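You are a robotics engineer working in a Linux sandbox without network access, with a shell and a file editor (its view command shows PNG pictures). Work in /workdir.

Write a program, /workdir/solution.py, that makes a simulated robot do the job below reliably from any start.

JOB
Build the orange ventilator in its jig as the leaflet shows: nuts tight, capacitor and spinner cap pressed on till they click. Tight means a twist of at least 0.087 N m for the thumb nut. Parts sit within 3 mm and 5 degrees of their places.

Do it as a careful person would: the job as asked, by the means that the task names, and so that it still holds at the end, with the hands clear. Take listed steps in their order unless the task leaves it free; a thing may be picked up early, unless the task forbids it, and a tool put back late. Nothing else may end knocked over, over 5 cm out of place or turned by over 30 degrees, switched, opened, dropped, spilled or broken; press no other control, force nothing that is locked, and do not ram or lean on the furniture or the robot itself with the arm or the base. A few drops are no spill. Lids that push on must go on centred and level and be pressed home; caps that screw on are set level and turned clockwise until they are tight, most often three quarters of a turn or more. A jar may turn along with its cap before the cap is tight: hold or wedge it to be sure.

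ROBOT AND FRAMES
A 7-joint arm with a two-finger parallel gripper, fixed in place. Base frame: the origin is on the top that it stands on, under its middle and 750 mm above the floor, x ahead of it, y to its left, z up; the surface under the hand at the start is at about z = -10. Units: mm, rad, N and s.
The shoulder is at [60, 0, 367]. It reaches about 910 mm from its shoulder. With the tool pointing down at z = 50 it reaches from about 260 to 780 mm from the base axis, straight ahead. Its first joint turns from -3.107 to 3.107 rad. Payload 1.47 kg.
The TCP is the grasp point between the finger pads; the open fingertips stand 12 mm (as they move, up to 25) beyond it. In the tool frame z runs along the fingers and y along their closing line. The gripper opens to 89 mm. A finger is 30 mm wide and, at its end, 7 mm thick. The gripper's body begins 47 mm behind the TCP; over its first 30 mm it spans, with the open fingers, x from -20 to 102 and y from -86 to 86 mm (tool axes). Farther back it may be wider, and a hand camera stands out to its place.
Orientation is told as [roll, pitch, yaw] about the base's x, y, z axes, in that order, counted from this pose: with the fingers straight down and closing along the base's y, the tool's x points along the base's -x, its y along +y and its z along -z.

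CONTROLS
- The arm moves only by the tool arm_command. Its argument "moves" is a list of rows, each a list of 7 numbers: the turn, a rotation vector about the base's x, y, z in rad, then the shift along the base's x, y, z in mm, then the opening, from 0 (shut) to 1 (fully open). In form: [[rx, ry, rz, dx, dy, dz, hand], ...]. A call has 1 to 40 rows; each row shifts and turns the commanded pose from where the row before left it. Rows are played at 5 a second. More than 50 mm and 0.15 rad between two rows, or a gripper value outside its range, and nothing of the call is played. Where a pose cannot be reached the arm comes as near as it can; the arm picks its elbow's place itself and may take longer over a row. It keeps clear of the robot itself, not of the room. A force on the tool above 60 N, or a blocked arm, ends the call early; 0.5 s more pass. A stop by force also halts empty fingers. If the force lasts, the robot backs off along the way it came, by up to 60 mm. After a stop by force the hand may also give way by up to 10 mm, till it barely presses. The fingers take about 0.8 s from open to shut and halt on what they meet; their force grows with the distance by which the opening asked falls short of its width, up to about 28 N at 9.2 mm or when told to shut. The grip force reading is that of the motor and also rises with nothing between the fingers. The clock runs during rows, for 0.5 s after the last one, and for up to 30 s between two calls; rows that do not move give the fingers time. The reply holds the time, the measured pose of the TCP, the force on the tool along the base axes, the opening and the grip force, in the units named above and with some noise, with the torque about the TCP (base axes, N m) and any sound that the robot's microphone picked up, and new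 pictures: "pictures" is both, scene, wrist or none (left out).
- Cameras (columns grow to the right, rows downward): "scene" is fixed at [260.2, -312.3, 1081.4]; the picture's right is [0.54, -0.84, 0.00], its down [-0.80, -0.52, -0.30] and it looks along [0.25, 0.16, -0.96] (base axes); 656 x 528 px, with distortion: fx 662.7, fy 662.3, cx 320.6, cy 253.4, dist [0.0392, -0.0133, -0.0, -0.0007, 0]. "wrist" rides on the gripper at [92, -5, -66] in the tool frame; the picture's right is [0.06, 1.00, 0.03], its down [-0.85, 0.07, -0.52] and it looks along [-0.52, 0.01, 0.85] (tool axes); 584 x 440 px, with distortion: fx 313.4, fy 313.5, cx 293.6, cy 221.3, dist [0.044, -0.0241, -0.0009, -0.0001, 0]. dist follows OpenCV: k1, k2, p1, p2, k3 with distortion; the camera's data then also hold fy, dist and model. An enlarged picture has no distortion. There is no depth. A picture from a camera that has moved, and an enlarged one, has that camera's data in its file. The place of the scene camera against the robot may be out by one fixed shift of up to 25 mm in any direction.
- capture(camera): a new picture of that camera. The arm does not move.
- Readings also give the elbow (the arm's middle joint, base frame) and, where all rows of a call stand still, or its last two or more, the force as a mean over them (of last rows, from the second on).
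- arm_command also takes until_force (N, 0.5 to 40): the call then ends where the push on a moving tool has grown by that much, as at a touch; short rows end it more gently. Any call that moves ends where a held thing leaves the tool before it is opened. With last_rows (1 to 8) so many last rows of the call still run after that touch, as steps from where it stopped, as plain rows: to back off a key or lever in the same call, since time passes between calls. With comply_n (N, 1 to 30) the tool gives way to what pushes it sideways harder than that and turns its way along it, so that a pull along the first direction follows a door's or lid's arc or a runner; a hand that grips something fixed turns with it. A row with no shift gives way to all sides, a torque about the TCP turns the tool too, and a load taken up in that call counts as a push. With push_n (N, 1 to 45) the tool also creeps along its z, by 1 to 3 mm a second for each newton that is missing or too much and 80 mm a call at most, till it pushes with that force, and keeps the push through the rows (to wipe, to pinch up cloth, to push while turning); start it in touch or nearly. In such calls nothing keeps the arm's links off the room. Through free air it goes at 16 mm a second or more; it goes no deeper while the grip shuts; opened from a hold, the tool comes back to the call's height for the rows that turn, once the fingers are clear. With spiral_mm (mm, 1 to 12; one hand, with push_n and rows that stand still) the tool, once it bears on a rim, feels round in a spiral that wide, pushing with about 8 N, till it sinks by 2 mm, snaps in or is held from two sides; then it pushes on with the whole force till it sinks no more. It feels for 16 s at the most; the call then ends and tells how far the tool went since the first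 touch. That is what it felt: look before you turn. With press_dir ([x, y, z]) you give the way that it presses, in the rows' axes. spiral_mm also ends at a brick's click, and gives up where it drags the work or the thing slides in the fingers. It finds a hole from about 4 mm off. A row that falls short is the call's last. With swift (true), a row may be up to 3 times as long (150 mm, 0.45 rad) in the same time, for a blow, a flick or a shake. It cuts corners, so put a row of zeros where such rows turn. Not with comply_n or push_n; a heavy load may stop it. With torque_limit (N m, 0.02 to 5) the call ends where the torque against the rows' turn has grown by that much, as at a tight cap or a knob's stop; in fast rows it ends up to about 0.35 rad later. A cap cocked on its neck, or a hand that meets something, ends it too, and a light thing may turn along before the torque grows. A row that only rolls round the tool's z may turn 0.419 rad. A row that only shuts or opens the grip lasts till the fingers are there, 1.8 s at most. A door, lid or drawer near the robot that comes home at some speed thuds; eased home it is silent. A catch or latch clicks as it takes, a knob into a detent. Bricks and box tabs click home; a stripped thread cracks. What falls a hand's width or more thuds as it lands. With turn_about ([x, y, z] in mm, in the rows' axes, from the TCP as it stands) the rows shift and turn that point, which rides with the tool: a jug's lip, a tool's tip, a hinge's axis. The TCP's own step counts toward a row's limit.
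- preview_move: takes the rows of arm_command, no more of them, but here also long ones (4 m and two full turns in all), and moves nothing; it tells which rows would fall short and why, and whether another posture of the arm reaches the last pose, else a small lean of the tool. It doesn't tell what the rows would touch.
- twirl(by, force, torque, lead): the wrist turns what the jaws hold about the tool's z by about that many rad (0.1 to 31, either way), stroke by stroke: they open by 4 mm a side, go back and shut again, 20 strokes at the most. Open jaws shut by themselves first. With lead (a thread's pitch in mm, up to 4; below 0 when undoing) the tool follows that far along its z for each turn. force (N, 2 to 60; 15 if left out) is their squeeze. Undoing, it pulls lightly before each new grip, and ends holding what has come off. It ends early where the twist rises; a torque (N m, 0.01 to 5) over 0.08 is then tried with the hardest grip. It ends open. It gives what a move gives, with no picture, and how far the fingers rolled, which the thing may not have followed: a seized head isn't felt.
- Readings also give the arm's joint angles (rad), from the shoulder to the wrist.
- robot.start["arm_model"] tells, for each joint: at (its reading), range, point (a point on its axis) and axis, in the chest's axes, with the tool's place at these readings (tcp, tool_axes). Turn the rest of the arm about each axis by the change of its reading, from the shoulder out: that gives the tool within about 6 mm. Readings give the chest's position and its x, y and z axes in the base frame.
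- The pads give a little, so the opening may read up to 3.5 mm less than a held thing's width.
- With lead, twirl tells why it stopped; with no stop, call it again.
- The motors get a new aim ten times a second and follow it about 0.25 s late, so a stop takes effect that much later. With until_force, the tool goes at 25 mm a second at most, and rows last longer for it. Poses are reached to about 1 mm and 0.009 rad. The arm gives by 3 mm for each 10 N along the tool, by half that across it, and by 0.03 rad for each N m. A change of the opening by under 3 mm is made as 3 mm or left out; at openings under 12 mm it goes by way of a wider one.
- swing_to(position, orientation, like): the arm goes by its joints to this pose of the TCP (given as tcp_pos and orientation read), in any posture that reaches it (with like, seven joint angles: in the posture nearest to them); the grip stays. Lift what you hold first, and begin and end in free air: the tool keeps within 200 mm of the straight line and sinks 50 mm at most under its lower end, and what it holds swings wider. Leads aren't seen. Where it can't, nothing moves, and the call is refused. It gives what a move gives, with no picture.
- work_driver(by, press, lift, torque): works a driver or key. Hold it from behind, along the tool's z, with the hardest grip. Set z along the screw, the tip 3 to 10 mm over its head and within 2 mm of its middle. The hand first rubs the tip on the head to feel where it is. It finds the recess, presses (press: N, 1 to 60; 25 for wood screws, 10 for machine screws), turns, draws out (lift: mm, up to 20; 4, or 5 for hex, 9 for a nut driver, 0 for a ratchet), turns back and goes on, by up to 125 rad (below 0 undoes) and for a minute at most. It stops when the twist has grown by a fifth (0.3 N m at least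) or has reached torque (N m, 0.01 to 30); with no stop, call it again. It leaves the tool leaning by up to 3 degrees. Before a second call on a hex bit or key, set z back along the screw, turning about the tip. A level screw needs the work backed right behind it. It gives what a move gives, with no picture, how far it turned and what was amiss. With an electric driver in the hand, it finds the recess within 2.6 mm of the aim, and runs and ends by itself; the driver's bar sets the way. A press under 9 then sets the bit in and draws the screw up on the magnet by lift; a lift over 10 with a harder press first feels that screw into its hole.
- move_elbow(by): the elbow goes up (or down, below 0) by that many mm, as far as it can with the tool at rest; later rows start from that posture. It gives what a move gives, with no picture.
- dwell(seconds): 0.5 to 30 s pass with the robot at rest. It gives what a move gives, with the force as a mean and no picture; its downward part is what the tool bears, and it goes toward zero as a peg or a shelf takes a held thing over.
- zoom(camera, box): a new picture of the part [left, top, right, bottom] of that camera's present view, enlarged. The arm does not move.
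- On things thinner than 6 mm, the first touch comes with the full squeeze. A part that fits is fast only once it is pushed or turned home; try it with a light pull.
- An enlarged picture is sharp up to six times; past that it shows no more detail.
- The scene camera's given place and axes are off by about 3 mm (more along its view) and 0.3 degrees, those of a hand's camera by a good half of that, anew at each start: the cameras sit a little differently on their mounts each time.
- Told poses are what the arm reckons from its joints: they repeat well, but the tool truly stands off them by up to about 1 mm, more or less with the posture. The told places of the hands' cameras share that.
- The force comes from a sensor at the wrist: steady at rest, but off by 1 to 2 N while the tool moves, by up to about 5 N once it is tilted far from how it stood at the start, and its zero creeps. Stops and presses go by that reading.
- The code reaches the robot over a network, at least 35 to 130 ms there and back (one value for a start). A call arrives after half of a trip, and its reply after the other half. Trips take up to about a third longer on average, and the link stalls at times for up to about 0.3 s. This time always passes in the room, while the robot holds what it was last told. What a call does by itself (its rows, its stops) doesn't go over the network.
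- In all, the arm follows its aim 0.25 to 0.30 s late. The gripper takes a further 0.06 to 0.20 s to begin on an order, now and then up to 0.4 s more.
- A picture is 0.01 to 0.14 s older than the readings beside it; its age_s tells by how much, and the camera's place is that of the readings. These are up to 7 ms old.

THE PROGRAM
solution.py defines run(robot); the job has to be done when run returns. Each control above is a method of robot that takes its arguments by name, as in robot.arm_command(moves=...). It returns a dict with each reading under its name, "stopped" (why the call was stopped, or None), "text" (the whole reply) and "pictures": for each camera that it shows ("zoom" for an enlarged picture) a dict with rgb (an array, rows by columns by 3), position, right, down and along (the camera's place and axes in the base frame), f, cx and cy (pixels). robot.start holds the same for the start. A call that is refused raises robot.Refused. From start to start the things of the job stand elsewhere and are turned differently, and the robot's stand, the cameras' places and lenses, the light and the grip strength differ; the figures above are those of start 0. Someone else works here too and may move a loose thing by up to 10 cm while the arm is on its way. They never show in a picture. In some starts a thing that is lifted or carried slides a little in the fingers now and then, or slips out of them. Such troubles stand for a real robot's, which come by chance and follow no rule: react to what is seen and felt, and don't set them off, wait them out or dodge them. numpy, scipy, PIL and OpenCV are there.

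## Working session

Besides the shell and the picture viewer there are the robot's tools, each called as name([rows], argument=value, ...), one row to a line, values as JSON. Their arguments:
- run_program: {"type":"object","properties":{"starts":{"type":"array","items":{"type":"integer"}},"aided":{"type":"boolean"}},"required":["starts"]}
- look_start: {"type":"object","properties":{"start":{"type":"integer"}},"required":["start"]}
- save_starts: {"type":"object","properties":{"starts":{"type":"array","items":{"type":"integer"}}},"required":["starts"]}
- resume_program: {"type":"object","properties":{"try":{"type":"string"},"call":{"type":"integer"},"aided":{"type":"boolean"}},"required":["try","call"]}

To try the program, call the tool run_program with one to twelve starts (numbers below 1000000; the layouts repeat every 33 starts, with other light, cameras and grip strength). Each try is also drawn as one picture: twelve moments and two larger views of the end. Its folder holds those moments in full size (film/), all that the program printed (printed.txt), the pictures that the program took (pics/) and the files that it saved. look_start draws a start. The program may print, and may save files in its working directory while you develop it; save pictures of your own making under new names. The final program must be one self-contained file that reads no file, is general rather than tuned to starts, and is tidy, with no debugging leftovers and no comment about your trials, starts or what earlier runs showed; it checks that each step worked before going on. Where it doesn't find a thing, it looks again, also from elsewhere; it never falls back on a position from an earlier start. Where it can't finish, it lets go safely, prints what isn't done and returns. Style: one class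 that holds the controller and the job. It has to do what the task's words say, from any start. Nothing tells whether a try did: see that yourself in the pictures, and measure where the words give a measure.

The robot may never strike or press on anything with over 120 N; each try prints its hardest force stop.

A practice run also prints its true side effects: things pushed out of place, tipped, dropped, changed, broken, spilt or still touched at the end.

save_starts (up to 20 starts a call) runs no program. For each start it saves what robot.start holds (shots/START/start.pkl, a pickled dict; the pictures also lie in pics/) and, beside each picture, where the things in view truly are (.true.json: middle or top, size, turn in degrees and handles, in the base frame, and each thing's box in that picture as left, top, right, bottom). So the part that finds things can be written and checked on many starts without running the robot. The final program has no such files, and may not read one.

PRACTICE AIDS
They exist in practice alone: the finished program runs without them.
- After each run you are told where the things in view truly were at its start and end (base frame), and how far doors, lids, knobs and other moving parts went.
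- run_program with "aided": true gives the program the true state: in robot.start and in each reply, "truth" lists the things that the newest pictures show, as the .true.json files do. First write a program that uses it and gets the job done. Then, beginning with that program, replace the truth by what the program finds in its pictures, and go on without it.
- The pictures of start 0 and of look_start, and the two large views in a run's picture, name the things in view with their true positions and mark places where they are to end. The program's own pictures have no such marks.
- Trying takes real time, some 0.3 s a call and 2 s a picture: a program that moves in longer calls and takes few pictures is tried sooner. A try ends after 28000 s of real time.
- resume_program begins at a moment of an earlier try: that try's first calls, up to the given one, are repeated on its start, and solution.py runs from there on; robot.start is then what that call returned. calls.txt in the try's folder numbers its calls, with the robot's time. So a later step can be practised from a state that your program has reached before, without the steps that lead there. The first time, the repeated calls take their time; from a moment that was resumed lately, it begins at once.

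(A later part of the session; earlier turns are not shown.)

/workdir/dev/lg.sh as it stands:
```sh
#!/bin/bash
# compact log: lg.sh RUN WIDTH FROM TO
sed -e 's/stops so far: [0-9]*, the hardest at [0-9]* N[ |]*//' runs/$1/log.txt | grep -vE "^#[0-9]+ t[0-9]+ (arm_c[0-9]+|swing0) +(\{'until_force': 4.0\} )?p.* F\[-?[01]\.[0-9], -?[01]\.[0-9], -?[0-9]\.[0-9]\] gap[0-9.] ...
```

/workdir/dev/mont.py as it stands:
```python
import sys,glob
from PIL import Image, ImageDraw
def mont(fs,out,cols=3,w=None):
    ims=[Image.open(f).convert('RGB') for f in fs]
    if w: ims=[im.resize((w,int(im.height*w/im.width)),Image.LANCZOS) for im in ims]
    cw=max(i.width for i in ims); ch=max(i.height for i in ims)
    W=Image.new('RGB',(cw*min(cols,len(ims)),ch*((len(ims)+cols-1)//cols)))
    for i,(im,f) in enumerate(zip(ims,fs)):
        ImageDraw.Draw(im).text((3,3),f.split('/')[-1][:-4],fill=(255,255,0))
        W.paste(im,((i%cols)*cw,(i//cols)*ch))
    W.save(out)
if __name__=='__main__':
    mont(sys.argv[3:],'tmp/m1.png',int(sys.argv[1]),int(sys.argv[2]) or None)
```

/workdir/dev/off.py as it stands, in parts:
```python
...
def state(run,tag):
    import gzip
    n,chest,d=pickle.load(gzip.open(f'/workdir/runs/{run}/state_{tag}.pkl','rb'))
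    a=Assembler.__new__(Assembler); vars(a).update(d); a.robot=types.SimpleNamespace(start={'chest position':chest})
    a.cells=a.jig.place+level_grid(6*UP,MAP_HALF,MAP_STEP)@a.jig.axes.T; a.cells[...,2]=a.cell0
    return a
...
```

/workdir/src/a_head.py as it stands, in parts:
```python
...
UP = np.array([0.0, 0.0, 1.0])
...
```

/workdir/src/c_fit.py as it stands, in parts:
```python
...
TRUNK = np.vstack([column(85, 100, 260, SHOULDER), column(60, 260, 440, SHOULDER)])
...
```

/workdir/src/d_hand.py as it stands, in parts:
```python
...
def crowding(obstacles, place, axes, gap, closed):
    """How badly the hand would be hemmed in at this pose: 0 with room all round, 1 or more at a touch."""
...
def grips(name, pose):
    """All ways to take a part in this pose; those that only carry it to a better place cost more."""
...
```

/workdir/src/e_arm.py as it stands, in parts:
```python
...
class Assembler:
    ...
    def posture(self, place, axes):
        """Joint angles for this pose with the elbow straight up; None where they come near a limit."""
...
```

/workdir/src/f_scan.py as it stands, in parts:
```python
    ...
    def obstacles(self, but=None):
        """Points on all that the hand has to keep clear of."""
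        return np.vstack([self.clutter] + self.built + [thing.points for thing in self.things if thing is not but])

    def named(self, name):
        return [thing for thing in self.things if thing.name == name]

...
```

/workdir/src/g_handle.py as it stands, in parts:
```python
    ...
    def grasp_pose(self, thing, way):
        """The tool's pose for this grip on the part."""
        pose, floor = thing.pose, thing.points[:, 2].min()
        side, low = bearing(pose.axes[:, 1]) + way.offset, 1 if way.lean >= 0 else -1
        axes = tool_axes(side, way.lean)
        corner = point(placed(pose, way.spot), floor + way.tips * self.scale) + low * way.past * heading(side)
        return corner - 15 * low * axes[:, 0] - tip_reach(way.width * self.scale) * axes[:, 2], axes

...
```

```bash
cd /workdir && grep -E "id size.*cap " runs/045_start17/log.txt | head; dev/lg.sh 045_start17 200 "STEP 16" "#660" | grep -vE "^#" | head -14; echo; dev/lg.sh 045_start19 200 "STEP 3" "STEP 4" | grep -vE "uf6|uf8|None 0.00" ; echo; sed -n '/STEP 14/,$p' runs/045_start19/log.txt | grep -E "TROUBLE|nut|id size.*\[4[345][0-9]\.[0-9]* +[6-8][0-9]\." | cut -c1-200
```

```text
  id size 14 at [444.03 438.74] -> cap 0.87
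== STEP 16 cap
f87 measure cap m0.73 [ 0.39 -0.75 0. ] 
f88 take cap m0.68 [ 0.15 -0.17 0. ] 
took cap off -60 lean -0.25 tips 1.5 pitch -0.0 gap 29.0 held [-8.34 0.18 28.28]
f89 check_load cap m0.69 [ 0.04 0.08 -0.43] turn [ 0.2 -0.4 -0. ] 
f90 measure cap m0.78 [-0.21 0.19 0. ] 
f91 take cap m0.73 [0.15 0.26 0. ] 
took cap off -60 lean -0.25 tips 1.5 pitch -0.0 gap 29.0 held [-7.37 0.09 28.43]
f92 check_load cap m0.75 [0.04 0.13 0.06] turn [ 0.3 -0.5 -0. ] 
f93 measure cap m0.77 [0.12 0.08 0. ] 
f94 take cap m0.68 [0.12 0.33 0. ] 
took cap off -60 lean -0.25 tips 1.5 pitch -0.0 gap 29.0 held [-8.14 -0.08 28.54]
f95 check_load cap m0.72 [ 0.09 -0.01 -0.15] turn [ 0.2 -0.4 0. ] 
== STEP 16 cap

== STEP 3 rotor
f22 measure rotor m0.89 [-0.54 -0.51 0. ] T [-0.1 -0.1 0.9]
#188 t312 c16 {uf3.0} p[192.4,316.6,82.5] e[0.3,0.5,-0.6] F[0.1,0.0,-0.1] gap21.9 
f23 take rotor m0.66 [-0.03 -0.22 0. ] T [-0.1 0.1 0.7]
took rotor off -30 lean 0.00 tips 58.0 pitch None gap 9.5 held [-0.48 0.24 84.37]
#193 t317 c8 p[345.2,269.1,219.5] e[-142.2,44.7,0.0] F[0.2,-0.1,0.0] gap0.0 heard: thud | st 5: the held thing left the tool; the commanded pose is now the measured one
!! TROUBLE the rotor slipped out of the fingers
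== STEP 3 rotor
id size 15 -> rotor 0.57
f24 measure rotor m0.65 [-0.66 -0.84 0. ] turn [-0. -0. 0.1] T [-1.1 -0.9 0.6] tilt 90
#211 t342 c10 {uf3.0} p[308.9,288.6,29.5] e[-0.3,0.1,0.3] F[0.2,0.0,0.4] gap54.7 
f25 take rotor m0.77 [0.04 0.08 0. ] turn [ 0. -0. 0.1] T [-1.3 -0. 0.6] tilt 90
took rotor off -90 lean 0.00 tips 7.0 pitch 1.5707963267948963 gap 42.3 held [-22.01 -0.11 10.18]
f26 check_load rotor m0.76 [-0.02 -0.04 0.24] turn [ 0. 0.2 -0. ] T [-0.7 -0.2 0.4] tilt 90
#220 t362 c8 {uf2.5} p[125.9,418.5,29.5] e[-0.2,0.6,5.2] F[0.0,0.1,-2.9] gap42.3 st 8: F
f27 measure rotor m0.56 [-0.03 3.26 0. ] turn [-0. -0. -0.5] T [-0.1 -0.2 -0.3] tilt 90
#230 t384 c10 {uf3.0} p[174.9,415.5,35.7] e[0.4,0.6,0.7] F[-0.2,-1.3,-1.0] gap21.6 
f28 take rotor m0.62 [-0.31 -0.67 0. ] turn [0. 0. 0.7] T [ 0.1 -0.2 -0.3] tilt 90
took rotor off 90 lean -0.87 tips 8.8 pitch None gap 9.5 held [33.4 -1.03 65.18]
f29 check_load rotor m0.59 [-2.27 -2.13 0.14] turn [-2.1 2.6 -0. ] T [-0.1 -1.3 -0.4] tilt 2
f30 sight_seat m0.47 [ 0.08 -0.83 0. ] 
f31 check_load rotor m0.61 [6.79 5.64 0.27] turn [ 4.8 -5.9 0. ] T [ 0.2 -1. -5.6]
!! TROUBLE the rotor does not go into its seat
f32 check_load rotor m0.39 [43.04 6.92 20.07] turn [ 8.2 -50.8 0.4] T [ 2.6 0.1 -3.1] tilt 1
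#280 t489 c4 p[141.0,419.7,265.3] e[-0.5,-1.1,-1.8] F[-0.3,-0.9,-1.3] gap0.0 st 4: the held thing left the tool; the commanded pose is now the measured one
!! TROUBLE the rotor slipped out of the fingers
== STEP 3 rotor
id size 22 -> rotor 0.80
f33 measure rotor m0.89 [-1.08 -0.29 0. ] T [ 0.5 -0.9 0.9]
#300 t514 c16 {uf3.0} p[126.6,417.0,83.1] e[0.1,0.1,0.0] F[0.0,0.3,-0.2] gap21.9 
f34 take rotor m0.72 [ 0.18 -0.28 0. ] T [ 0.3 -0.6 0.7]
took rotor off -15 lean 0.00 tips 58.0 pitch None gap 9.5 held [-0.34 0.05 85.06]
f35 check_load rotor m0.67 [ 0.57 0.45 -0.53] turn [ 0.2 -0.5 0. ] T [ 0.5 -0.7 0.4]
f36 sight_seat m0.66 [-0.31 -0.35 0. ] 
put rotor foot 21.8 (home 22.9) aside [ 0.31 -0.16]
== state 4 at call 313

== STEP 4 spacer

== STEP 14 nut
  f85 measure nut m0.75 at [457.25  75.06  -1.96] moved [-1.27  0.31  0.  ] turn [0. 0. 0.] s1.022 true-est [-0.3 -0.1  0.8] tilt 0 foot -2.0
  f86 take nut m0.62 at [456.79  75.6   -1.96] moved [-0.46  0.55  0.  ] turn [0. 0. 0.] s1.020 true-est [ 0.2 -0.6  0.8] tilt 0 foot -2.0
  took nut off -75 lean 0.00 tips 3.5 pitch None gap 16.0 held [-0.23  0.04 28.96]
  !! TROUBLE the nut slipped out of the fingers
== STEP 14 nut
  id size 8 at [450.44  74.19] -> None 0.00
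  id size 8 at [448.24  72.41] -> None 0.00
  id size 9 at [450.23  72.2 ] -> None 0.00
  id size 9 at [450.23  72.2 ] -> None 0.00
  id size 9 at [450.44  74.19] -> nut 0.77
  f87 measure nut m0.37 at [452.78  74.03  -1.96] moved [5.94 2.18 0.  ] turn [0. 0. 0.] s0.987 true-est [-2.8 -1.   3. ] tilt 50 foot -6.0
  !! TROUBLE the nut is not where it was
== STEP 14 nut
  id size 8 at [450.23  72.2 ] -> None 0.00
  id size 9 at [448.24  72.41] -> None 0.00
  id size 8 at [450.23  72.2 ] -> None 0.00
  id size 9 at [450.23  72.2 ] -> None 0.00
  id size 8 at [452.43  73.98] -> nut 0.71
  f88 measure nut m0.41 at [452.8   73.86  -1.96] moved [5.64 1.8  0.  ] turn [0. 0. 0.] s0.983 true-est [-2.8 -0.9  3.1] tilt 50 foot -6.0
  !! TROUBLE the nut is not where it was
== STEP 14 nut
  id size 9 at [450.44  74.19] -> None 0.00
  id size 8 at [448.45  74.4 ] -> None 0.00
  id size 8 at [450.23  72.2 ] -> None 0.00
  id size 9 at [450.23  72.2 ] -> None 0.00
  id size 9 at [450.44  74.19] -> None 0.00
  id size 9 at [448.45  74.4 ] -> None 0.00
  id size 10 at [448.45  74.4 ] -> None 0.00
  id size 8 at [450.44  74.19] -> None 0.00
  id size 9 at [452.22  71.99] -> None 0.00
  id size 9 at [450.44  74.19] -> nut 0.62
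  f89 measure nut m0.35 at [452.81  73.92  -1.96] moved [5.92 1.94 0.  ] turn [0. 0. 0.] s0.987 true-est [-2.8 -0.9  3. ] tilt 50 foot -6.0
  !! TROUBLE the nut is not where it was
== STEP 14 nut
  id size 9 at [450.44  74.19] -> None 0.00
  id size 8 at [450.44  74.19] -> None 0.00
  id size 8 at [450.23  72.2 ] -> None 0.00
  id size 9 at [450.23  72.2 ] -> None 0.00
  id size 9 at [450.44  74.19] -> None 0.00
  id size 9 at [450.44  74.19] -> None 0.00
  id size 9 at [448.45  74.4 ] -> None 0.00
  id size 9 at [450.44  74.19] -> None 0.00
  id size 9 at [450.23  72.2 ] -> None 0.00
  id size 9 at [450.44  74.19] -> None 0.00
  id size 9 at [450.44  74.19] -> None 0.00
  !! TROUBLE no nut was found
```

```bash
cd /workdir && dev/lg.sh 045_start19 170 "f29 " "#280" | cut -c1-140;  grep "#598" runs/045_start19/log.txt | cut -c1-200; python3 dev/mont.py 3 420 runs/045_start19/f029.jpg runs/045_start19/f031.jpg runs/045_start19/f032.jpg runs/045_start19/f087.jpg runs/045_start17/f087.jpg runs/045_start17/f090.jpg; cat > tmp/a.py <<'E'
exec(open('dev/off.py').read())
a=state('045_start17',16); print(a.things[0].pose.place if a.things[0].name else '', [ (t.name,t.points.mean(0).round()) for t in a.things], a.table, a.jig.place)
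t=a.named('cap')[0]; a.clear_of_robot=lambda *x:True
ob=np.vstack([a.obstacles(t), TRUNK])
for w in grips('cap',t.pose)[:24:2]:
    p,ax=a.grasp_pose(t,w); print(round(w.offset,2),crowding(ob,p,ax,40,28), a.posture(p,ax) is not None, a.posture(p+70*UP,ax) is not None)
E
python3 tmp/a.py; sed -n '/STEP 16/,/#640/p' runs/045_start17/log.txt | cut -c1-180 | head -30
```

```text
f29 check_load rotor m0.59 [-2.27 -2.13 0.14] turn [-2.1 2.6 -0. ] T [-0.1 -1.3 -0.4] tilt 2
f30 sight_seat m0.47 [ 0.08 -0.83 0. ] 
#241 t405 c21 {uf6.0} p[499.0,232.9,100.7] e[0.3,0.4,12.0] F[-0.2,-0.6,-3.3] gap9.5 st 19: F
#243 t408 c7 {uf6.0} p[499.2,232.8,100.6] e[0.5,0.3,11.9] F[-0.3,-0.5,-3.2] gap9.5 st 5: F
f31 check_load rotor m0.61 [6.79 5.64 0.27] turn [ 4.8 -5.9 0. ] T [ 0.2 -1. -5.6]
#246 t411 c8 {uf6.0} p[499.0,231.7,98.7] e[-0.5,0.0,11.7] F[-0.5,0.4,-3.2] gap9.5 st 5: F
#248 t413 c7 {uf6.0} p[499.8,233.3,98.5] e[-0.2,-0.5,11.5] F[-0.3,-0.9,-3.1] gap9.5 st 5: F
#250 t416 c7 {uf6.0} p[498.0,233.6,98.6] e[0.2,0.7,11.6] F[-0.2,-0.6,-3.9] gap9.5 st 5: F
#252 t418 c7 {uf6.0} p[500.3,231.8,98.6] e[-0.4,-0.0,11.6] F[-0.4,-0.4,-3.4] gap9.5 st 5: F
#254 t421 c7 {uf6.0} p[499.7,233.0,98.8] e[0.8,-1.4,11.8] F[-0.4,-0.7,-3.1] gap9.5 st 5: F
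#256 t424 c7 {uf6.0} p[498.7,232.6,99.0] e[0.5,0.9,12.0] F[-0.1,-0.5,-3.5] gap9.5 st 5: F
#258 t427 c7 {uf6.0} p[500.8,232.3,98.5] e[-0.4,-0.8,11.5] F[-0.8,-1.0,-3.3] gap9.5 st 5: F
#260 t429 c7 {uf6.0} p[498.2,233.6,98.6] e[0.8,-0.0,11.6] F[0.3,-1.2,-3.9] gap9.5 st 5: F
#262 t432 c7 {uf6.0} p[499.9,232.0,98.4] e[0.1,0.7,11.4] F[-0.3,-0.2,-3.7] gap9.5 st 5: F
#264 t434 c8 {uf6.0} p[500.4,234.4,98.7] e[0.1,-0.2,11.7] F[-0.2,-0.8,-3.0] gap9.5 st 5: F
#266 t436 c7 {uf6.0} p[497.8,232.3,98.8] e[0.6,0.6,11.8] F[0.2,0.2,-3.5] gap9.5 st 5: F
#268 t439 c7 {uf6.0} p[500.2,232.5,98.5] e[-1.2,-0.3,11.5] F[-0.6,-0.5,-3.7] gap9.5 st 5: F
#270 t441 c7 {uf6.0} p[498.6,235.1,98.6] e[0.5,0.6,11.6] F[-0.2,-0.9,-3.1] gap9.5 st 5: F
#272 t444 c7 {uf6.0} p[498.5,231.0,98.8] e[-0.4,0.9,11.8] F[-1.1,1.1,-3.5] gap9.5 st 5: F
!! TROUBLE the rotor does not go into its seat
#278 t487 c13 {uf8.0} p[141.5,420.8,87.2] e[-0.8,0.8,0.6] F[-0.3,-1.1,-3.5] gap9.5 
f32 check_load rotor m0.39 [43.04 6.92 20.07] turn [ 8.2 -50.8 0.4] T [ 2.6 0.1 -3.1] tilt 1
#280 t489 c4 p[141.0,419.7,265.3] e[-0.5,-1.1,-1.8] F[-0.3,-0.9,-1.3] gap0.0 st 4: the held thing left the tool; the commanded pose is now t
#598 t1322 arm_c1  p[456.8, 75.0, 53.0] e[-0.3,-0.6,-30.6] r[0,0,2] F[-0.8, 0.5, 0.0] gap0.0 gf22.5 q3=0.1 stopped in row 1: the held thing left the tool; the commanded pose is now the measured one
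 [(None, array([-188.,  305.,   26.])), (None, array([-188.,  345.,   26.])), (None, array([-188.,  457.,   26.])), (None, array([-188.,  263.,   26.])), (None, array([-188.,  413.,   26.])), (None, array([-188.,  205.,   26.])), (None, array([696., 501.,   3.])), (None, array([198., 349.,  27.])), (None, array([296., 495.,   8.])), (None, array([110., 195.,   6.])), (None, array([800., 253.,  21.])), (None, array([858., 188.,  14.])), ('cap', array([166., 501.,  10.]))] -2.06663497170954 [453.22 294.47  -2.07]
0.0 0.0 False False
0.52 0.0 False False
1.05 0.0 False False
1.57 0.0 False False
2.09 0.0 False False
2.62 0.0 False False
3.14 0.0 False False
3.67 0.0 False False
4.19 0.0 False False
4.71 0.0 False False
5.24 0.0 False False
5.76 0.0 False False
== STEP 16 cap
#609 t1642 arm_c15  p[159.7, 471.4, 256.8] e[0.6,0.1,0.8] r[1,-3,-1] F[-0.1, -0.5, 0.2] gap88.5 gf0.1 q3=0.5 
#610 t1643 swing0  p[159.7, 471.7, 256.6] e[0.0,0.3,-0.2] r[0,-2,0] F[-0.2, -0.4, -0.2] gap88.5 gf0.0 q3=0.0 
#611 t1644 arm_c2 {'until_force': 8.0} p[159.7, 471.6, 256.5] e[0.6,0.3,0.5] r[-3,-2,0] F[-0.4, -0.3, -0.1] gap88.5 gf0.0 q3=0.0 
#613 t1650 arm_c16  p[165.9, 500.5, 85.6] e[-0.6,-0.7,-1.0] r[1,3,2] F[0.0, -0.4, 0.3] gap68.2 gf0.1 q3=-0.4 
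#614 t1651 swing0  p[165.7, 500.9, 85.9] e[-0.2,0.4,0.3] r[-5,2,2] F[-0.1, 0.0, 0.3] gap68.2 gf0.1 q3=0.0 
#615 t1652 arm_c2 {'until_force': 8.0} p[166.6, 501.4, 85.9] e[0.1,0.2,-0.7] r[3,-2,3] F[0.0, -0.1, 0.2] gap68.2 gf0.1 q3=-0.0 
  f87 measure cap m0.73 at [166.46 500.16  -2.07] moved [ 0.39 -0.75  0.  ] turn [ 0.  0. -0.] s1.034 
#617 t1654 arm_c4 {'until_force': 4.0} p[166.7, 500.0, 56.9] e[-0.2,-0.4,0.3] r[3,-2,3] F[0.0, -0.1, 0.4] gap40.2 gf0.1 q3=-0.1 
#618 t1656 arm_c7 {'until_force': 3.0} p[167.4, 500.6, 27.2] e[0.5,0.2,-0.3] r[3,-2,3] F[-0.2, -0.1, 0.2] gap40.2 gf0.0 q3=-0.1 
#619 t1658 arm_c1  p[167.4, 500.6, 27.4] e[0.0,0.0,0.2] r[3,-2,3] F[-0.1, -0.2, 0.5] gap29.0 gf27.8 q3=-0.1 
  f88 take cap m0.68 at [166.61 499.99  -2.07] moved [ 0.15 -0.17  0.  ] turn [0. 0. 0.] s1.028 
#621 t1659 arm_c2  p[167.5, 500.4, 42.8] e[0.1,-0.2,0.4] r[3,-2,3] F[0.1, -0.1, 0.0] gap29.0 gf27.4 q3=-0.1 
  took cap off -60 lean -0.25 tips 1.5 pitch -0.0 gap 29.0 held [-8.34  0.18 28.28]
#622 t1660 arm_c2 {'until_force': 8.0} p[166.6, 502.1, 45.7] e[-0.3,0.6,0.3] r[0,0,0] F[0.1, -0.2, 0.1] gap29.0 gf28.2 q3=-0.1 
  f89 check_load cap m0.69 at [165.85 501.57  15.8 ] moved [ 0.04  0.08 -0.43] turn [ 0.2 -0.4 -0. ] s1.027 
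#624 t1661 arm_c2  p[167.1, 501.1, 39.6] e[0.1,-0.4,-0.2] r[-1,5,0] F[-0.2, -0.2, 0.1] gap29.0 gf28.1 q3=-0.1 
#625 t1663 arm_c8 {'until_force': 2.5} p[166.9, 501.6, 27.7] e[-0.1,0.1,4.9] r[-1,5,0] F[-0.1, -0.2, 0.6] gap29.0 gf27.8 q3=-0.1 stopped in row 8: the force on the tool changed by 
#626 t1664 arm_c1  p[166.9, 501.6, 27.6] e[0.0,0.0,-0.1] r[-1,5,0] F[0.0, -0.2, 0.0] gap37.1 gf0.0 q3=-0.1 
#627 t1666 arm_c3  p[166.4, 501.1, 52.6] e[-0.5,-0.5,0.0] r[-1,5,0] F[-0.1, -0.3, 0.0] gap37.1 gf0.0 q3=-0.0 
#628 t1668 arm_c1  p[166.7, 501.7, 62.9] e[0.3,0.6,-0.2] r[-1,5,0] F[-0.2, -0.3, 0.1] gap69.3 gf0.0 q3=-0.0 
#629 t1669 arm_c1  p[167.0, 500.1, 86.5] e[0.5,-1.1,-0.2] r[-5,2,3] F[-0.1, 0.1, 0.1] gap69.3 gf0.1 q3=0.0 
#630 t1670 arm_c2 {'until_force': 8.0} p[166.2, 502.3, 86.9] e[-0.3,1.1,0.2] r[-5,2,3] F[-0.1, -0.1, -0.1] gap69.3 gf0.0 q3=0.0 
  f90 measure cap m0.78 at [165.85 501.1   -2.07] moved [-0.21  0.19  0.  ] turn [ 0.  0. -0.] s1.033 
#632 t1672 arm_c5 {'until_force': 4.0} p[166.2, 501.2, 56.6] e[-0.1,-0.1,-0.1] r[3,-2,3] F[0.0, 0.0, 0.0] gap41.3 gf0.1 q3=-0.1 
#633 t1674 arm_c7 {'until_force': 3.0} p[166.0, 501.2, 27.0] e[-0.3,-0.1,-0.5] r[3,-2,5] F[0.1, -0.2, 0.0] gap41.3 gf0.1 q3=-0.1 
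#634 t1675 arm_c1  p[166.0, 501.4, 27.3] e[0.0,0.2,0.3] r[3,-2,3] F[-0.3, -0.3, 0.3] gap29.0 gf28.0 q3=-0.1 
  f91 take cap m0.73 at [166.   501.36  -2.07] moved [0.15 0.26 0.  ] turn [0. 0. 0.] s1.027 
#636 t1676 arm_c2  p[166.4, 501.3, 42.0] e[0.4,-0.1,-0.3] r[3,-2,5] F[-0.1, -0.2, 0.2] gap29.0 gf27.6 q3=-0.1 
  took cap off -60 lean -0.25 tips 1.5 pitch -0.0 gap 29.0 held [-7.37  0.09 28.43]
```

View /workdir/tmp/m1.png

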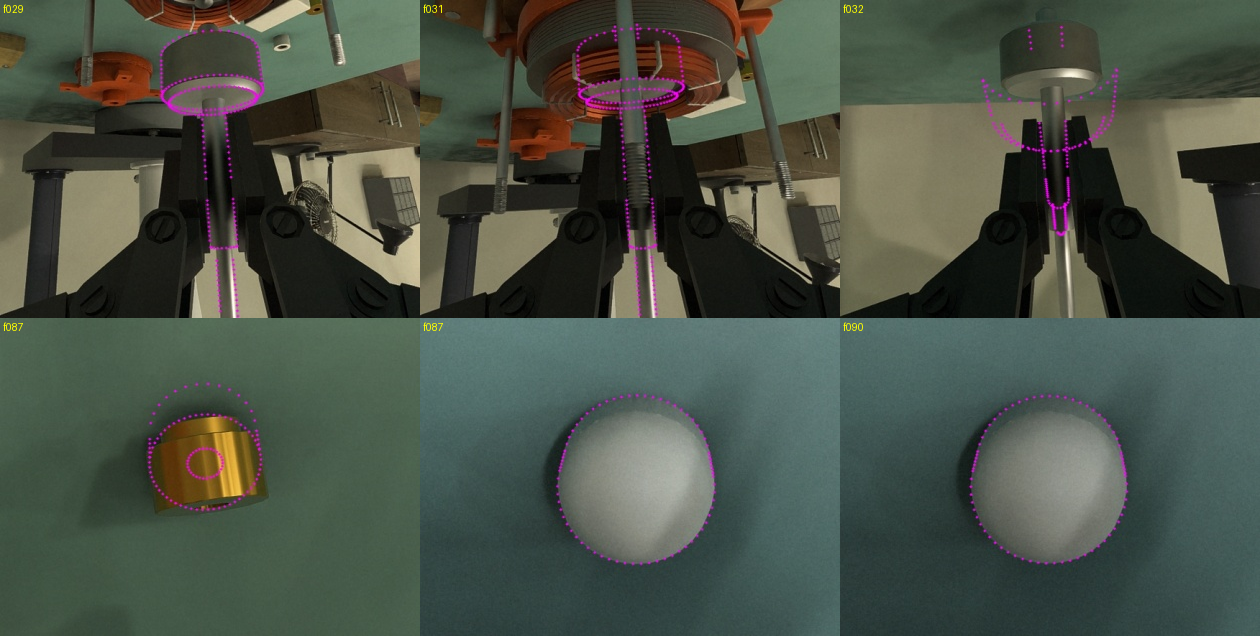

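```bash
cd /workdir && wc -l src/*.py && cat src/a_head.py src/b_geom.py src/c_fit.py
```

```text
   28 src/a_head.py
  128 src/b_geom.py
  365 src/c_fit.py
  179 src/d_find.py
  117 src/d_hand.py
  283 src/e_arm.py
  168 src/f_scan.py
  213 src/g_handle.py
  149 src/h_job.py
 1630 total
"""Assembles the orange ventilator in its jig, in the order of the leaflet.

Lengths are in mm, angles in rad and forces in N, in the robot's base frame.
Sizes of parts are nominal; the kit's own scale is measured on the jig.
"""
import re
from collections import Counter
from functools import partial
from types import SimpleNamespace

import cv2
import numpy as np
from scipy import ndimage
from scipy.spatial.transform import Rotation

QUARTER = np.pi / 2
UP = np.array([0.0, 0.0, 1.0])
TOOL_DOWN = np.diag([-1.0, 1.0, -1.0])
SHOULDER = np.array([60.0, 0.0])
FULL_GAP = 89.0
SIDES = np.arange(24) * np.pi / 12
BLIND_HEIGHT, TOP_HEIGHT, MID_REACH = 260.0, 330.0, 450.0
MAP_HALF, MAP_STEP = 640.0, 2.0

STUD_CIRCLE, STUD_TOP = 53.12, 104.6
POCKET_OUT, POCKET_FLOOR, POCKET_TOP = 58.0, 31.7, 37.3
NUT_TIGHT, NUT_TORQUE, PRESS_FORCE = 0.087, 0.16, 48.0
ROTOR_PITCHES = (QUARTER, QUARTER + 0.21)


# ---------------------------------------------------------------- geometry

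def turn(vector):
    return Rotation.from_rotvec(vector).as_matrix()


def turn_vector(matrix):
    return Rotation.from_matrix(matrix).as_rotvec()


def angle_between(axes, other):
    return float(np.linalg.norm(turn_vector(axes @ other.T)))


def wrap(angle, period=2 * np.pi):
    return (angle + period / 2) % period - period / 2


def heading(angle):
    angle = np.asarray(angle, float)
    return np.stack([np.cos(angle), np.sin(angle), 0 * angle], -1)


def bearing(vector):
    return float(np.arctan2(vector[1], vector[0]))


def unit(vector):
    return vector / np.linalg.norm(vector, axis=-1, keepdims=True)


def point(xy, z):
    return np.array([xy[0], xy[1], z], float)


def apart(a, b):
    return float(np.hypot(a[0] - b[0], a[1] - b[1]))


def tool_axes(side, lean=0.0):
    """Fingers down, the camera toward the bearing `side`, the wrist leaning that way by `lean`."""
    return turn(UP * (side + np.pi)) @ turn([0.0, -lean, 0.0]) @ TOOL_DOWN


def side_of(axes):
    return bearing(axes[:, 1]) + np.pi / 2


def tip_reach(gap):
    """How far the fingertips stand beyond the TCP at this opening."""
    return np.sqrt(57.0 ** 2 - ((gap - 16.0) / 2) ** 2) - 31.5


# ---------------------------------------------------------------- pictures

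def make_view(picture):
    return SimpleNamespace(
        rgb=picture["rgb"], eye=np.array(picture["position"], float),
        axes=np.array([picture["right"], picture["down"], picture["along"]], float).T,
        focal=np.array([picture["f"], picture.get("fy", picture["f"])]),
        middle=np.array([picture["cx"], picture["cy"]]), dist=picture.get("dist"), tones=None, edges={})


def remount(view, fix):
    """The view with its camera shifted by fix[:3] and turned by fix[3:], in its own axes."""
    moved = SimpleNamespace(**vars(view))
    moved.eye, moved.axes = view.eye + view.axes @ fix[:3], view.axes @ turn(fix[3:])
    return moved


def distort(xy, dist):
    k1, k2, p1, p2, k3 = dist
    x, y = xy[..., 0], xy[..., 1]
    r = np.minimum(x * x + y * y, 2.5)
    return np.stack([x * k + 2 * p1 * x * y + p2 * (r + 2 * x * x),
                     y * k + p1 * (r + 2 * y * y) + 2 * p2 * x * y], -1)


def project(view, points):
    local = (points - view.eye) @ view.axes
    xy = local[..., :2] / np.maximum(local[..., 2:], 1.0)
    return view.middle + view.focal * (xy if view.dist is None else distort(xy, view.dist))


def on_level(view, pixels, z):
    """Where the rays of these pixels meet the level z."""
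    seen = xy = (np.asarray(pixels, float) - view.middle) / view.focal
    for _ in range(0 if view.dist is None else 6):
        xy = xy + seen - distort(xy, view.dist)
    rays = xy @ view.axes[:, :2].T + view.axes[:, 2]
    return view.eye + rays * ((z - view.eye[2]) / np.minimum(rays[..., 2:], -1e-3))


def in_frame(view, pixels, margin=0.0):
    size = np.array(view.rgb.shape[1::-1]) - 1
    return ((pixels >= margin) & (pixels <= size - margin)).all(-1)


def sample(image, pixels):
    flat = pixels.reshape(pixels.shape[0], -1, 2).astype(np.float32)
    values = cv2.remap(image, flat, None, cv2.INTER_LINEAR, borderMode=cv2.BORDER_REPLICATE)
    return values.reshape(pixels.shape[:-1] + image.shape[2:])


def tones(view):
    """Lightness, red against green and blue against green, all as logarithms."""
    if view.tones is None:
        smooth = cv2.GaussianBlur(view.rgb.astype(np.float32), (0, 0), 0.8)
        red, green, blue = np.moveaxis(np.log(smooth + 12), -1, 0)
        view.tones = np.dstack([(red + green + blue) / 3, red - green, blue - green])
    return view.tones


def level_grid(centre, half, step):
    """Points on a level square about the centre, rows along y and columns along x."""
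    line = np.arange(-half, half + step / 2, step)
    x, y = np.meshgrid(line, line)
    return np.asarray(centre, float) + np.stack([x, y, 0 * x], -1)


def disc_mean(image, radius):
    n = int(np.ceil(radius))
    x, y = np.mgrid[-n:n + 1, -n:n + 1]
    disc = (np.hypot(x, y) <= radius).astype(np.float32)
    return cv2.filter2D(image.astype(np.float32), -1, disc / disc.sum())


# ---------------------------------------------------------------- outlines
# An outline is a function of the eye's place in a part's own frame. It gives the
# edges seen from there, a row for each point: its place and the edge's direction.

def circle(radius, z, count=48, centre=(0.0, 0.0)):
    angles = (np.arange(count) + 0.5) * 2 * np.pi / count
    return np.hstack([point(centre, z) + radius * heading(angles), heading(angles + np.pi / 2)])


def near_arc(eye, radius, z, count=48, sign=1):
    edge = circle(radius, z, count)
    return edge[sign * (edge[:, :2] @ eye[:2] - radius ** 2) > 0]


def rim(eye, radius, z, count, facing):
    """A round edge: all of it where its face (1 for up, -1 for down) is seen, else its near arc."""
    return circle(radius, z, count) if facing * (eye[2] - z) > 0 else near_arc(eye, radius, z, count)


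def line(start, end, count):
    start, end = np.array(start, float), np.array(end, float)
    share = (np.arange(count)[:, None] + 0.5) / count
    return np.hstack([start + share * (end - start), np.tile(unit(end - start), (count, 1))])


def flanks(eye, radius, low, high, count, centre=(0.0, 0.0)):
    """The two contour lines of an upright cylinder."""
    offset = eye[:2] - centre
    spread = np.arccos(min(1.0, radius / max(np.hypot(*offset), 1e-6)))
    feet = [point(centre, 0) + radius * heading(bearing(offset) + s * spread) for s in (-1, 1)]
    return np.vstack([line(foot + low * UP, foot + high * UP, count) for foot in feet])


def dome(eye, radius, top, count, centre=(0.0, 0.0)):
    """The upper contour of a ball."""
    middle = point(centre, top - radius)
    across = unit(np.cross(UP, eye - middle))
    over = np.cross(unit(eye - middle), across)
    angles = np.linspace(0.3, np.pi - 0.3, count)[:, None]
    return np.hstack([middle + radius * (np.cos(angles) * across + np.sin(angles) * over),
                      np.cos(angles) * over - np.sin(angles) * across])


def stud_places():
    """The studs in the jig's frame, whose x points at the capacitor's pocket."""
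    return STUD_CIRCLE * heading(np.pi / 4 + np.arange(4) * np.pi / 2)


def thread_edges(eye, stud):
    return np.vstack([flanks(eye, 2.4, STUD_TOP - 12, STUD_TOP - 4, 8, stud[:2]), dome(eye, 2.4, STUD_TOP, 12, stud[:2])])


def studs_outline(eye):
    return np.vstack([np.vstack([thread_edges(eye, stud), flanks(eye, 2.05, 60, 88, 8, stud[:2])]) for stud in stud_places()])


def seat_outline(eye):
    return np.vstack([circle(14.33, 26.1, 72), circle(5.42, 20.3, 36)])


def jig_outline(eye):
    return np.vstack([seat_outline(eye), studs_outline(eye)])


def pocket_outline(eye):
    """The contours of the pocket's four dark walls."""
    edges, middle = [], point((POCKET_OUT, 0), 0)
    for out, inner, half in zip(heading(SIDES[::6]), (8.9, 17.7) * 2, (16, 7) * 2):
        beyond, along = (eye - middle) @ out, np.cross(UP, out) * half
        for face, seen in ((inner, beyond < inner), (inner + 2.1, beyond > inner + 2.1)):
            centre = middle + face * out + (POCKET_FLOOR if seen else POCKET_TOP) * UP
            edges.append(line(centre - along, centre + along, half))
    return np.vstack(edges)


def ring_outline(radius, height, bore, collar=0.0):
    def outline(eye):
        edges = [rim(eye, radius, height, 60, 1), rim(eye, radius, collar, 30 if eye[2] > height else 60, -1),
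                 flanks(eye, radius, height / 3, height - 1, 5 if abs(unit(eye)[2]) > 0.5 else 22)]
        if collar and unit(eye)[2] < 0.45:
            edges += [rim(eye, 5.6, 0.0, 50, -1), flanks(eye, 5.6, 0, collar, 6)]
        return np.vstack(edges + [circle(bore, z, 30) for z, facing in ((height, 1), (0, -1)) if facing * (eye[2] - z) > 0])
    return outline


def box_outline(length, width, height):
    half = np.array([length, width, height]) / 2

    def outline(eye):
        facing = np.sign(eye - half * UP) * (np.abs(eye - half * UP) > half)
        edges = []
        for axis in range(3):
            a, b = (axis + 1) % 3, (axis + 2) % 3
            for sign_a, sign_b in ((-1, -1), (-1, 1), (1, -1), (1, 1)):
                if facing[a] == sign_a or facing[b] == sign_b:
                    middle, along = half * UP, np.eye(3)[axis] * (half[axis] - 2)
                    middle[a], middle[b] = middle[a] + sign_a * half[a], middle[b] + sign_b * half[b]
                    edges.append(line(middle - along, middle + along, int(half[axis])))
        return np.vstack(edges)
    return outline


def cap_outline(eye):
    """A low cylinder under a flattened dome."""
    stretch, waist = np.array([1.0, 1.0, 10.0 / 14.0]), 12.0 * UP
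    sight = (eye - waist) / stretch / 14.0
    share = 1 / (sight @ sight)
    across = unit(np.cross(UP, sight))
    over = np.cross(unit(sight), across)
    angles = np.arange(60)[:, None] * np.pi / 30
    edge = sight * share + np.sqrt(1 - share) * (np.cos(angles) * across + np.sin(angles) * over)
    contour = np.hstack([waist + 14.0 * edge * stretch, (np.cos(angles) * over - np.sin(angles) * across) * stretch])
    return np.vstack([contour[edge[:, 2] > 0], flanks(eye, 14.0, 1, 12, 6), rim(eye, 14.0, 0.0, 60, -1)])


def stator_outline(eye):
    return np.vstack([circle(42.6, 27.6, 120), near_arc(eye, 21.6, 27.6, 48, -1), flanks(eye, 42.6, 10, 26, 5)])


def shaft_outline(eye):
    return np.vstack([flanks(eye, 4.78, 72, 87, 10), flanks(eye, 2.85, 92, 116, 16), near_arc(eye, 4.78, 88.4, 20),
                      rim(eye, 1.7, 118.7, 16, 1)])


def rotor_outline(eye):
    edges = [rim(eye, 18.1, 34.4, 60, 1), rim(eye, 20.9, 31.2, 60, 1), flanks(eye, 20.9, 14, 30, 8),
             near_arc(eye, 20.9, 12.9, 40), flanks(eye, 4.75, 38, 66, 12), shaft_outline(eye)]
    return np.vstack(edges + [flanks(eye, 4.7, 1, 9, 4)] * int(eye[2] < 60))


def shell_outline(eye):
    edges = [circle(14.4, 46.4, 48), circle(5.2, 46.4, 24)]
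    brim = circle(42.8, 32.3, 96)
    edges.append(brim[np.abs(brim[:, :2]).min(1) > 10])
    lug = np.vstack([circle(2.9, 32.3, 12, (STUD_CIRCLE, 0)), line((45, 7.5, 32.3), (61, 7.5, 32.3), 6),
                     line((45, -7.5, 32.3), (61, -7.5, 32.3), 6), line((62, -7, 32.3), (62, 7, 32.3), 6)])
    return np.vstack(edges + [(lug.reshape(-1, 3) @ turn(UP * k * np.pi / 2)).reshape(-1, 6) for k in range(4)])


def hub_outline(eye):
    return np.vstack([circle(20.85, 20.7, 72), circle(3.1, 20.7, 36)])


def blade_points(radii, shares):
    """Points on the three blades, at shares of the way from a blade's low edge to its high one."""
    known = [21, 28, 35.5, 43.6, 53, 60, 67, 76, 83, 88]
    high = np.interp(radii, known, np.radians([-3, 3, 10, 15, 18, 21.5, 21, 15, 2, -18]))[:, None]
    low = np.interp(radii, known, np.radians([-66, -68, -70, -72, -71, -69, -66, -60, -50, -32]))[:, None]
    angles = (low + shares * (high - low))[None] + 2 * np.pi / 3 * np.arange(3)[:, None, None]
    return radii[:, None, None] * heading(angles) + (2.3 + 15.7 * shares)[:, None] * UP


def impeller_outline(eye):
    sides = blade_points(np.arange(28.0, 70.0, 3.0), np.array([0.0, 1.0]))
    edges = np.concatenate([(sides[:, 1:] + sides[:, :-1]) / 2, unit(np.diff(sides, axis=1))], -1)
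    return np.vstack([hub_outline(eye), edges.reshape(-1, 6)])


# ---------------------------------------------------------------- the parts

def column(radius, low, high, centre=(0.0, 0.0)):
    """Points over an upright cylinder."""
    rings = [circle(radius, z, max(8, int(radius * 1.5)), centre) for z in np.linspace(low, high, int((high - low) / 7) + 2)]
    rings += [circle(r, high, max(4, int(r * 1.5)), centre) for r in np.arange(radius - 4, 0, -4.0)]
    return np.vstack(rings)[:, :3]


def block(low, high, step):
    """Points over the faces of a box."""
    lines = [np.linspace(a, b, int((b - a) / step) + 2) for a, b in zip(low, high)]
    points = np.stack(np.meshgrid(*lines), -1).reshape(-1, 3)
    return points[((points == low) | (points == high)).any(1)]


def kind(outline, points, count, width, tips, middle=None):
    """A kind of part: its shape, how many there are, the width at which it is held and the fingertips' height on it.

    `enough` is the match by which it is recognised; a small outline matches more easily by chance.
    """
    points = np.vstack(points)
    height, radius = points[:, 2].max(), np.hypot(*points[:, :2].T).max()
    return SimpleNamespace(outline=outline, points=points, count=count, width=width, tips=tips, height=height,
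                           radius=radius, middle=middle or height / 2, enough=0.54 if radius > 20 else 0.64)


def ring(radius, height, bore, count, tips, collar=0.0):
    return kind(ring_outline(radius, height, bore, collar), [column(radius, 0, height)], count, 2 * radius, tips)


KINDS = {
    "capacitor": kind(box_outline(16.4, 33.8, 24.4), [block((-8.2, -16.9, 0), (8.2, 16.9, 24.4), 4)], 1, 33.8, 10.0),
    "bush": ring(10.22, 13.0, 5.87, 2, 6.0),
    "stator": kind(stator_outline, [column(42.6, 0, 27.6), column(35.6, 28, 36)], 1, 71.2, 28.6),
    "rotor": kind(rotor_outline, [column(4.75, 0, 88.4), column(20.9, 12.9, 31.2), column(18.1, 32, 34.4),
                                  column(2.85, 90, 118.7)], 1, 9.5, 58.0, middle=22.0),
    "spacer": ring(8.5, 11.3, 6.0, 1, 2.5),
    "front shell": kind(shell_outline, [column(45, 0, 32.3), column(14.4, 33, 46.4)]
                        + [column(8, 28, 32.3, 54 * heading(k * np.pi / 2)) for k in range(4)], 1, 28.8, 33.8, middle=30.0),
    "grommet": ring(7.03, 9.3, 3.6, 4, 1.5),
    "nut": ring(8.4, 12.0, 2.65, 4, 3.5, collar=2.0),
    "impeller": kind(impeller_outline, [column(20.85, 0, 20.7), blade_points(np.linspace(22, 88, 16), np.linspace(0, 1, 20))
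                                        .reshape(-1, 3)], 1, 41.7, 10.5, middle=15.0),
    "cap": kind(cap_outline, [column(14, 0, 14), column(9, 15, 22)], 1, 28.0, 2.5),
}

JIG_POINTS = np.vstack([block((-66.5, -66.5, 0), (66.5, 66.5, 10.3), 4), block((48, -21, 27), (70, 21, POCKET_TOP), 5),
                        column(42, 26, 26.1)]
                       + [circle(radius, z, 72)[:, :3] for radius, z in ((55, 17), (55, 24), (46.5, 33), (46.5, 42.5))]
                       + [column(radius, 12, top, stud) for stud in stud_places()
                          for radius, top in ((13, 38), (2.4, STUD_TOP))])
STAND = block((-130, -130, 0), (137, 213, 100), 9)
TRUNK = np.vstack([column(85, 100, 260, SHOULDER), column(60, 260, 440, SHOULDER)])


# ---------------------------------------------------------------- fitting outlines to pictures

def make_pose(place, yaw=0.0, scale=1.0):
    return SimpleNamespace(place=np.array(place, float), axes=turn(UP * yaw), scale=scale, match=0.0)


def shifted(pose, step):
    """The pose after a shift step[:3], a turn step[3:6] and a growth step[6]."""
    return SimpleNamespace(place=pose.place + step[:3], axes=turn(step[3:6]) @ pose.axes,
                           scale=pose.scale + step[6], match=pose.match)


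def swung(pose, pivot, vector):
    return shifted(pose, np.r_[(turn(vector) - np.eye(3)) @ (pose.place - pivot), vector, 0])


def placed(pose, local):
    return pose.place + pose.scale * np.asarray(local, float) @ pose.axes.T


def drawn(view, outline, pose):
    """The outline's points that this view shows: in the part's frame, as pixels, and their normals."""
    edges = outline((view.eye - pose.place) @ pose.axes / pose.scale)
    pixels = project(view, placed(pose, edges[:, :3]))
    along = project(view, placed(pose, edges[:, :3] + 0.05 * edges[:, 3:])) - pixels
    normals = unit(along[:, ::-1] * [1, -1] + 1e-12)
    keep = in_frame(view, pixels, 2)
    return edges[keep, :3], pixels[keep], normals[keep]


def contrast(difference):
    """The strength of an edge; a change of hue counts for more than one of lightness."""
    return np.sqrt(np.square(difference) @ np.float32([1, 4, 4]))


def edge_offsets(view, pixels, normals, reach):
    """How far along each normal the likeliest edge lies, and whether there is one."""
    steps = np.arange(-reach - 1.5, reach + 1.51, 0.25)
    values = sample(tones(view), pixels[:, None] + steps[None, :, None] * normals[:, None])
    strength, steps = contrast(values[:, 10:] - values[:, :-10]), steps[5:-5]
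    peak = (strength[:, 1:-1] >= strength[:, :-2]) & (strength[:, 1:-1] > strength[:, 2:])
    strength, steps = strength[:, 1:-1] * peak, steps[1:-1]
    best = (np.sqrt(strength) * np.exp(-0.5 * (steps / reach) ** 2)).argmax(1)
    return steps[best], strength[np.arange(len(best)), best] > 0.07


def fit(views, outline, pose, freedom, reaches=(10, 7, 5, 3, 2), search=0.0, mount=None):
    """Draws the pose onto the edges in the views.

    `freedom` holds the expected errors of the pose, a row of seven numbers (see `shifted`) for each.
    With `search`, each view is first swept that far. With `mount`, the expected errors of the
    camera's mount, a fix for these is found too.
    """
    freedom = np.atleast_2d(np.array(freedom, float))
    count = len(freedom)

    def state(x):
        fix = None if mount is None else x[count:] * mount
        return shifted(pose, x[:count] @ freedom), views if fix is None else [remount(v, fix) for v in views], fix

    def errors(x, marks):
        now, cameras, _ = state(x)
        return np.concatenate([((project(camera, placed(now, local)) - seen) * normals).sum(1)
                               for camera, (local, seen, normals) in zip(cameras, marks)])

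    for view in views:
        tones(view)
    x = np.zeros(count + (0 if mount is None else 6))
    match = 0.0
    for reach in reaches:
        now, cameras, _ = state(x)
        marks, total = [], 0
        for camera in cameras:
            start = sweep(camera, outline, now, search) if search and reach == reaches[0] else now
            local, pixels, normals = drawn(camera, outline, start)
            total += len(local)
            if len(local):
                offsets, found = edge_offsets(camera, pixels, normals, reach)
                local, pixels, normals = local[found], (pixels + offsets[:, None] * normals)[found], normals[found]
            marks.append((local, pixels, normals))
        error = errors(x, marks)
        if len(error) < 8:
            match = 0.0
            break
        slopes = np.array([errors(x + 1e-3 * e, marks) - error for e in np.eye(len(x))]).T / 1e-3
        step = np.zeros(len(x))
        for slack in (16, 4, 2, 1, 1, 1, 1, 1):
            weight = 0.3 / (1 + ((error + slopes @ step) / (slack * max(0.5, reach / 5))) ** 2)
            step = -np.linalg.solve(slopes.T * weight @ slopes + np.eye(len(x)), slopes.T * weight @ error + x)
        x = x + step
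        match = float((np.abs(errors(x, marks)) < 1.2).sum() / total)
    found, _, fix = state(x)
    found.match, found.fix = match, fix
    return found


def refit(view, outline, pose, others, *limits, **options):
    """The fit that starts from this pose, unless one that starts from one of the others is clearly better."""
    near = fit([view], outline, pose, *limits, **options)
    fits = [fit([view], outline, other, *limits, **options) for other in others]
    return max([near] + fits, key=lambda found: found.match - 0.1 * min(angle_between(found.axes, near.axes), 0.4))


def freedom(across=0.0, up=0.0, tilt=0.0, yaw=0.0, scale=0.0):
    spread = np.array([across, across, up, tilt, tilt, yaw, scale])
    return np.diag(spread)[spread > 0]


def edge_map(view, sector):
    """How clearly each pixel lies on an edge whose normal points into this eighth of a half turn."""
    if sector not in view.edges:
        by_y, by_x = np.gradient(cv2.GaussianBlur(tones(view), (0, 0), 1.5), axis=(0, 1))
        for k, (c, s, _) in enumerate(heading(np.arange(8) * np.pi / 8).astype(np.float32)):
            clear = np.maximum(contrast(c * by_x + s * by_y) - contrast(c * by_y - s * by_x), 0)
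            view.edges[k] = clear / (clear + 0.02)
    return view.edges[sector]


def sweep(view, outline, pose, radius):
    """Slides the pose level, by up to `radius`, to where most of its outline lies on edges."""
    local, pixels, normals = drawn(view, outline, pose)
    if len(pixels) < 8:
        return SimpleNamespace(**{**vars(pose), "match": 0.0})
    middle = placed(pose, local.mean(0))
    span = int(min(radius * view.focal[0] / ((middle - view.eye) @ view.axes[:, 2]), 260)) + 2
    sectors = np.round(np.arctan2(normals[:, 1], normals[:, 0]) / np.pi * 8).astype(int) % 8
    score = np.zeros((2 * span + 1, 2 * span + 1), np.float32)
    for sector in set(sectors):
        edge = np.pad(edge_map(view, sector), span)
        for u, v in np.round(pixels[sectors == sector]).astype(int):
            score += edge[v:v + 2 * span + 1, u:u + 2 * span + 1]
    v, u = np.unravel_index(score.argmax(), score.shape)
    shift = on_level(view, project(view, middle) + [u - span, v - span], middle[2]) - middle
    found = shifted(pose, np.r_[shift, 0, 0, 0, 0])
    found.match = float(score.max() / len(pixels))
    return found


def resting(name, middle, scale, yaw=0.0, pitch=0.0):
    """The pose of a part that rests on the table with its middle over this point, tipped about its own y."""
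    part = KINDS[name]
    pose = make_pose(middle, yaw, scale)
    pose.axes = pose.axes @ turn([0.0, pitch, 0.0])
    pose.place = pose.place - scale * point(part.middle * pose.axes[:, 2], (part.points @ pose.axes[2]).min())
    return pose


def pitch_of(axes):
    return float(np.arctan2(-axes[2, 0], axes[2, 2]))
```

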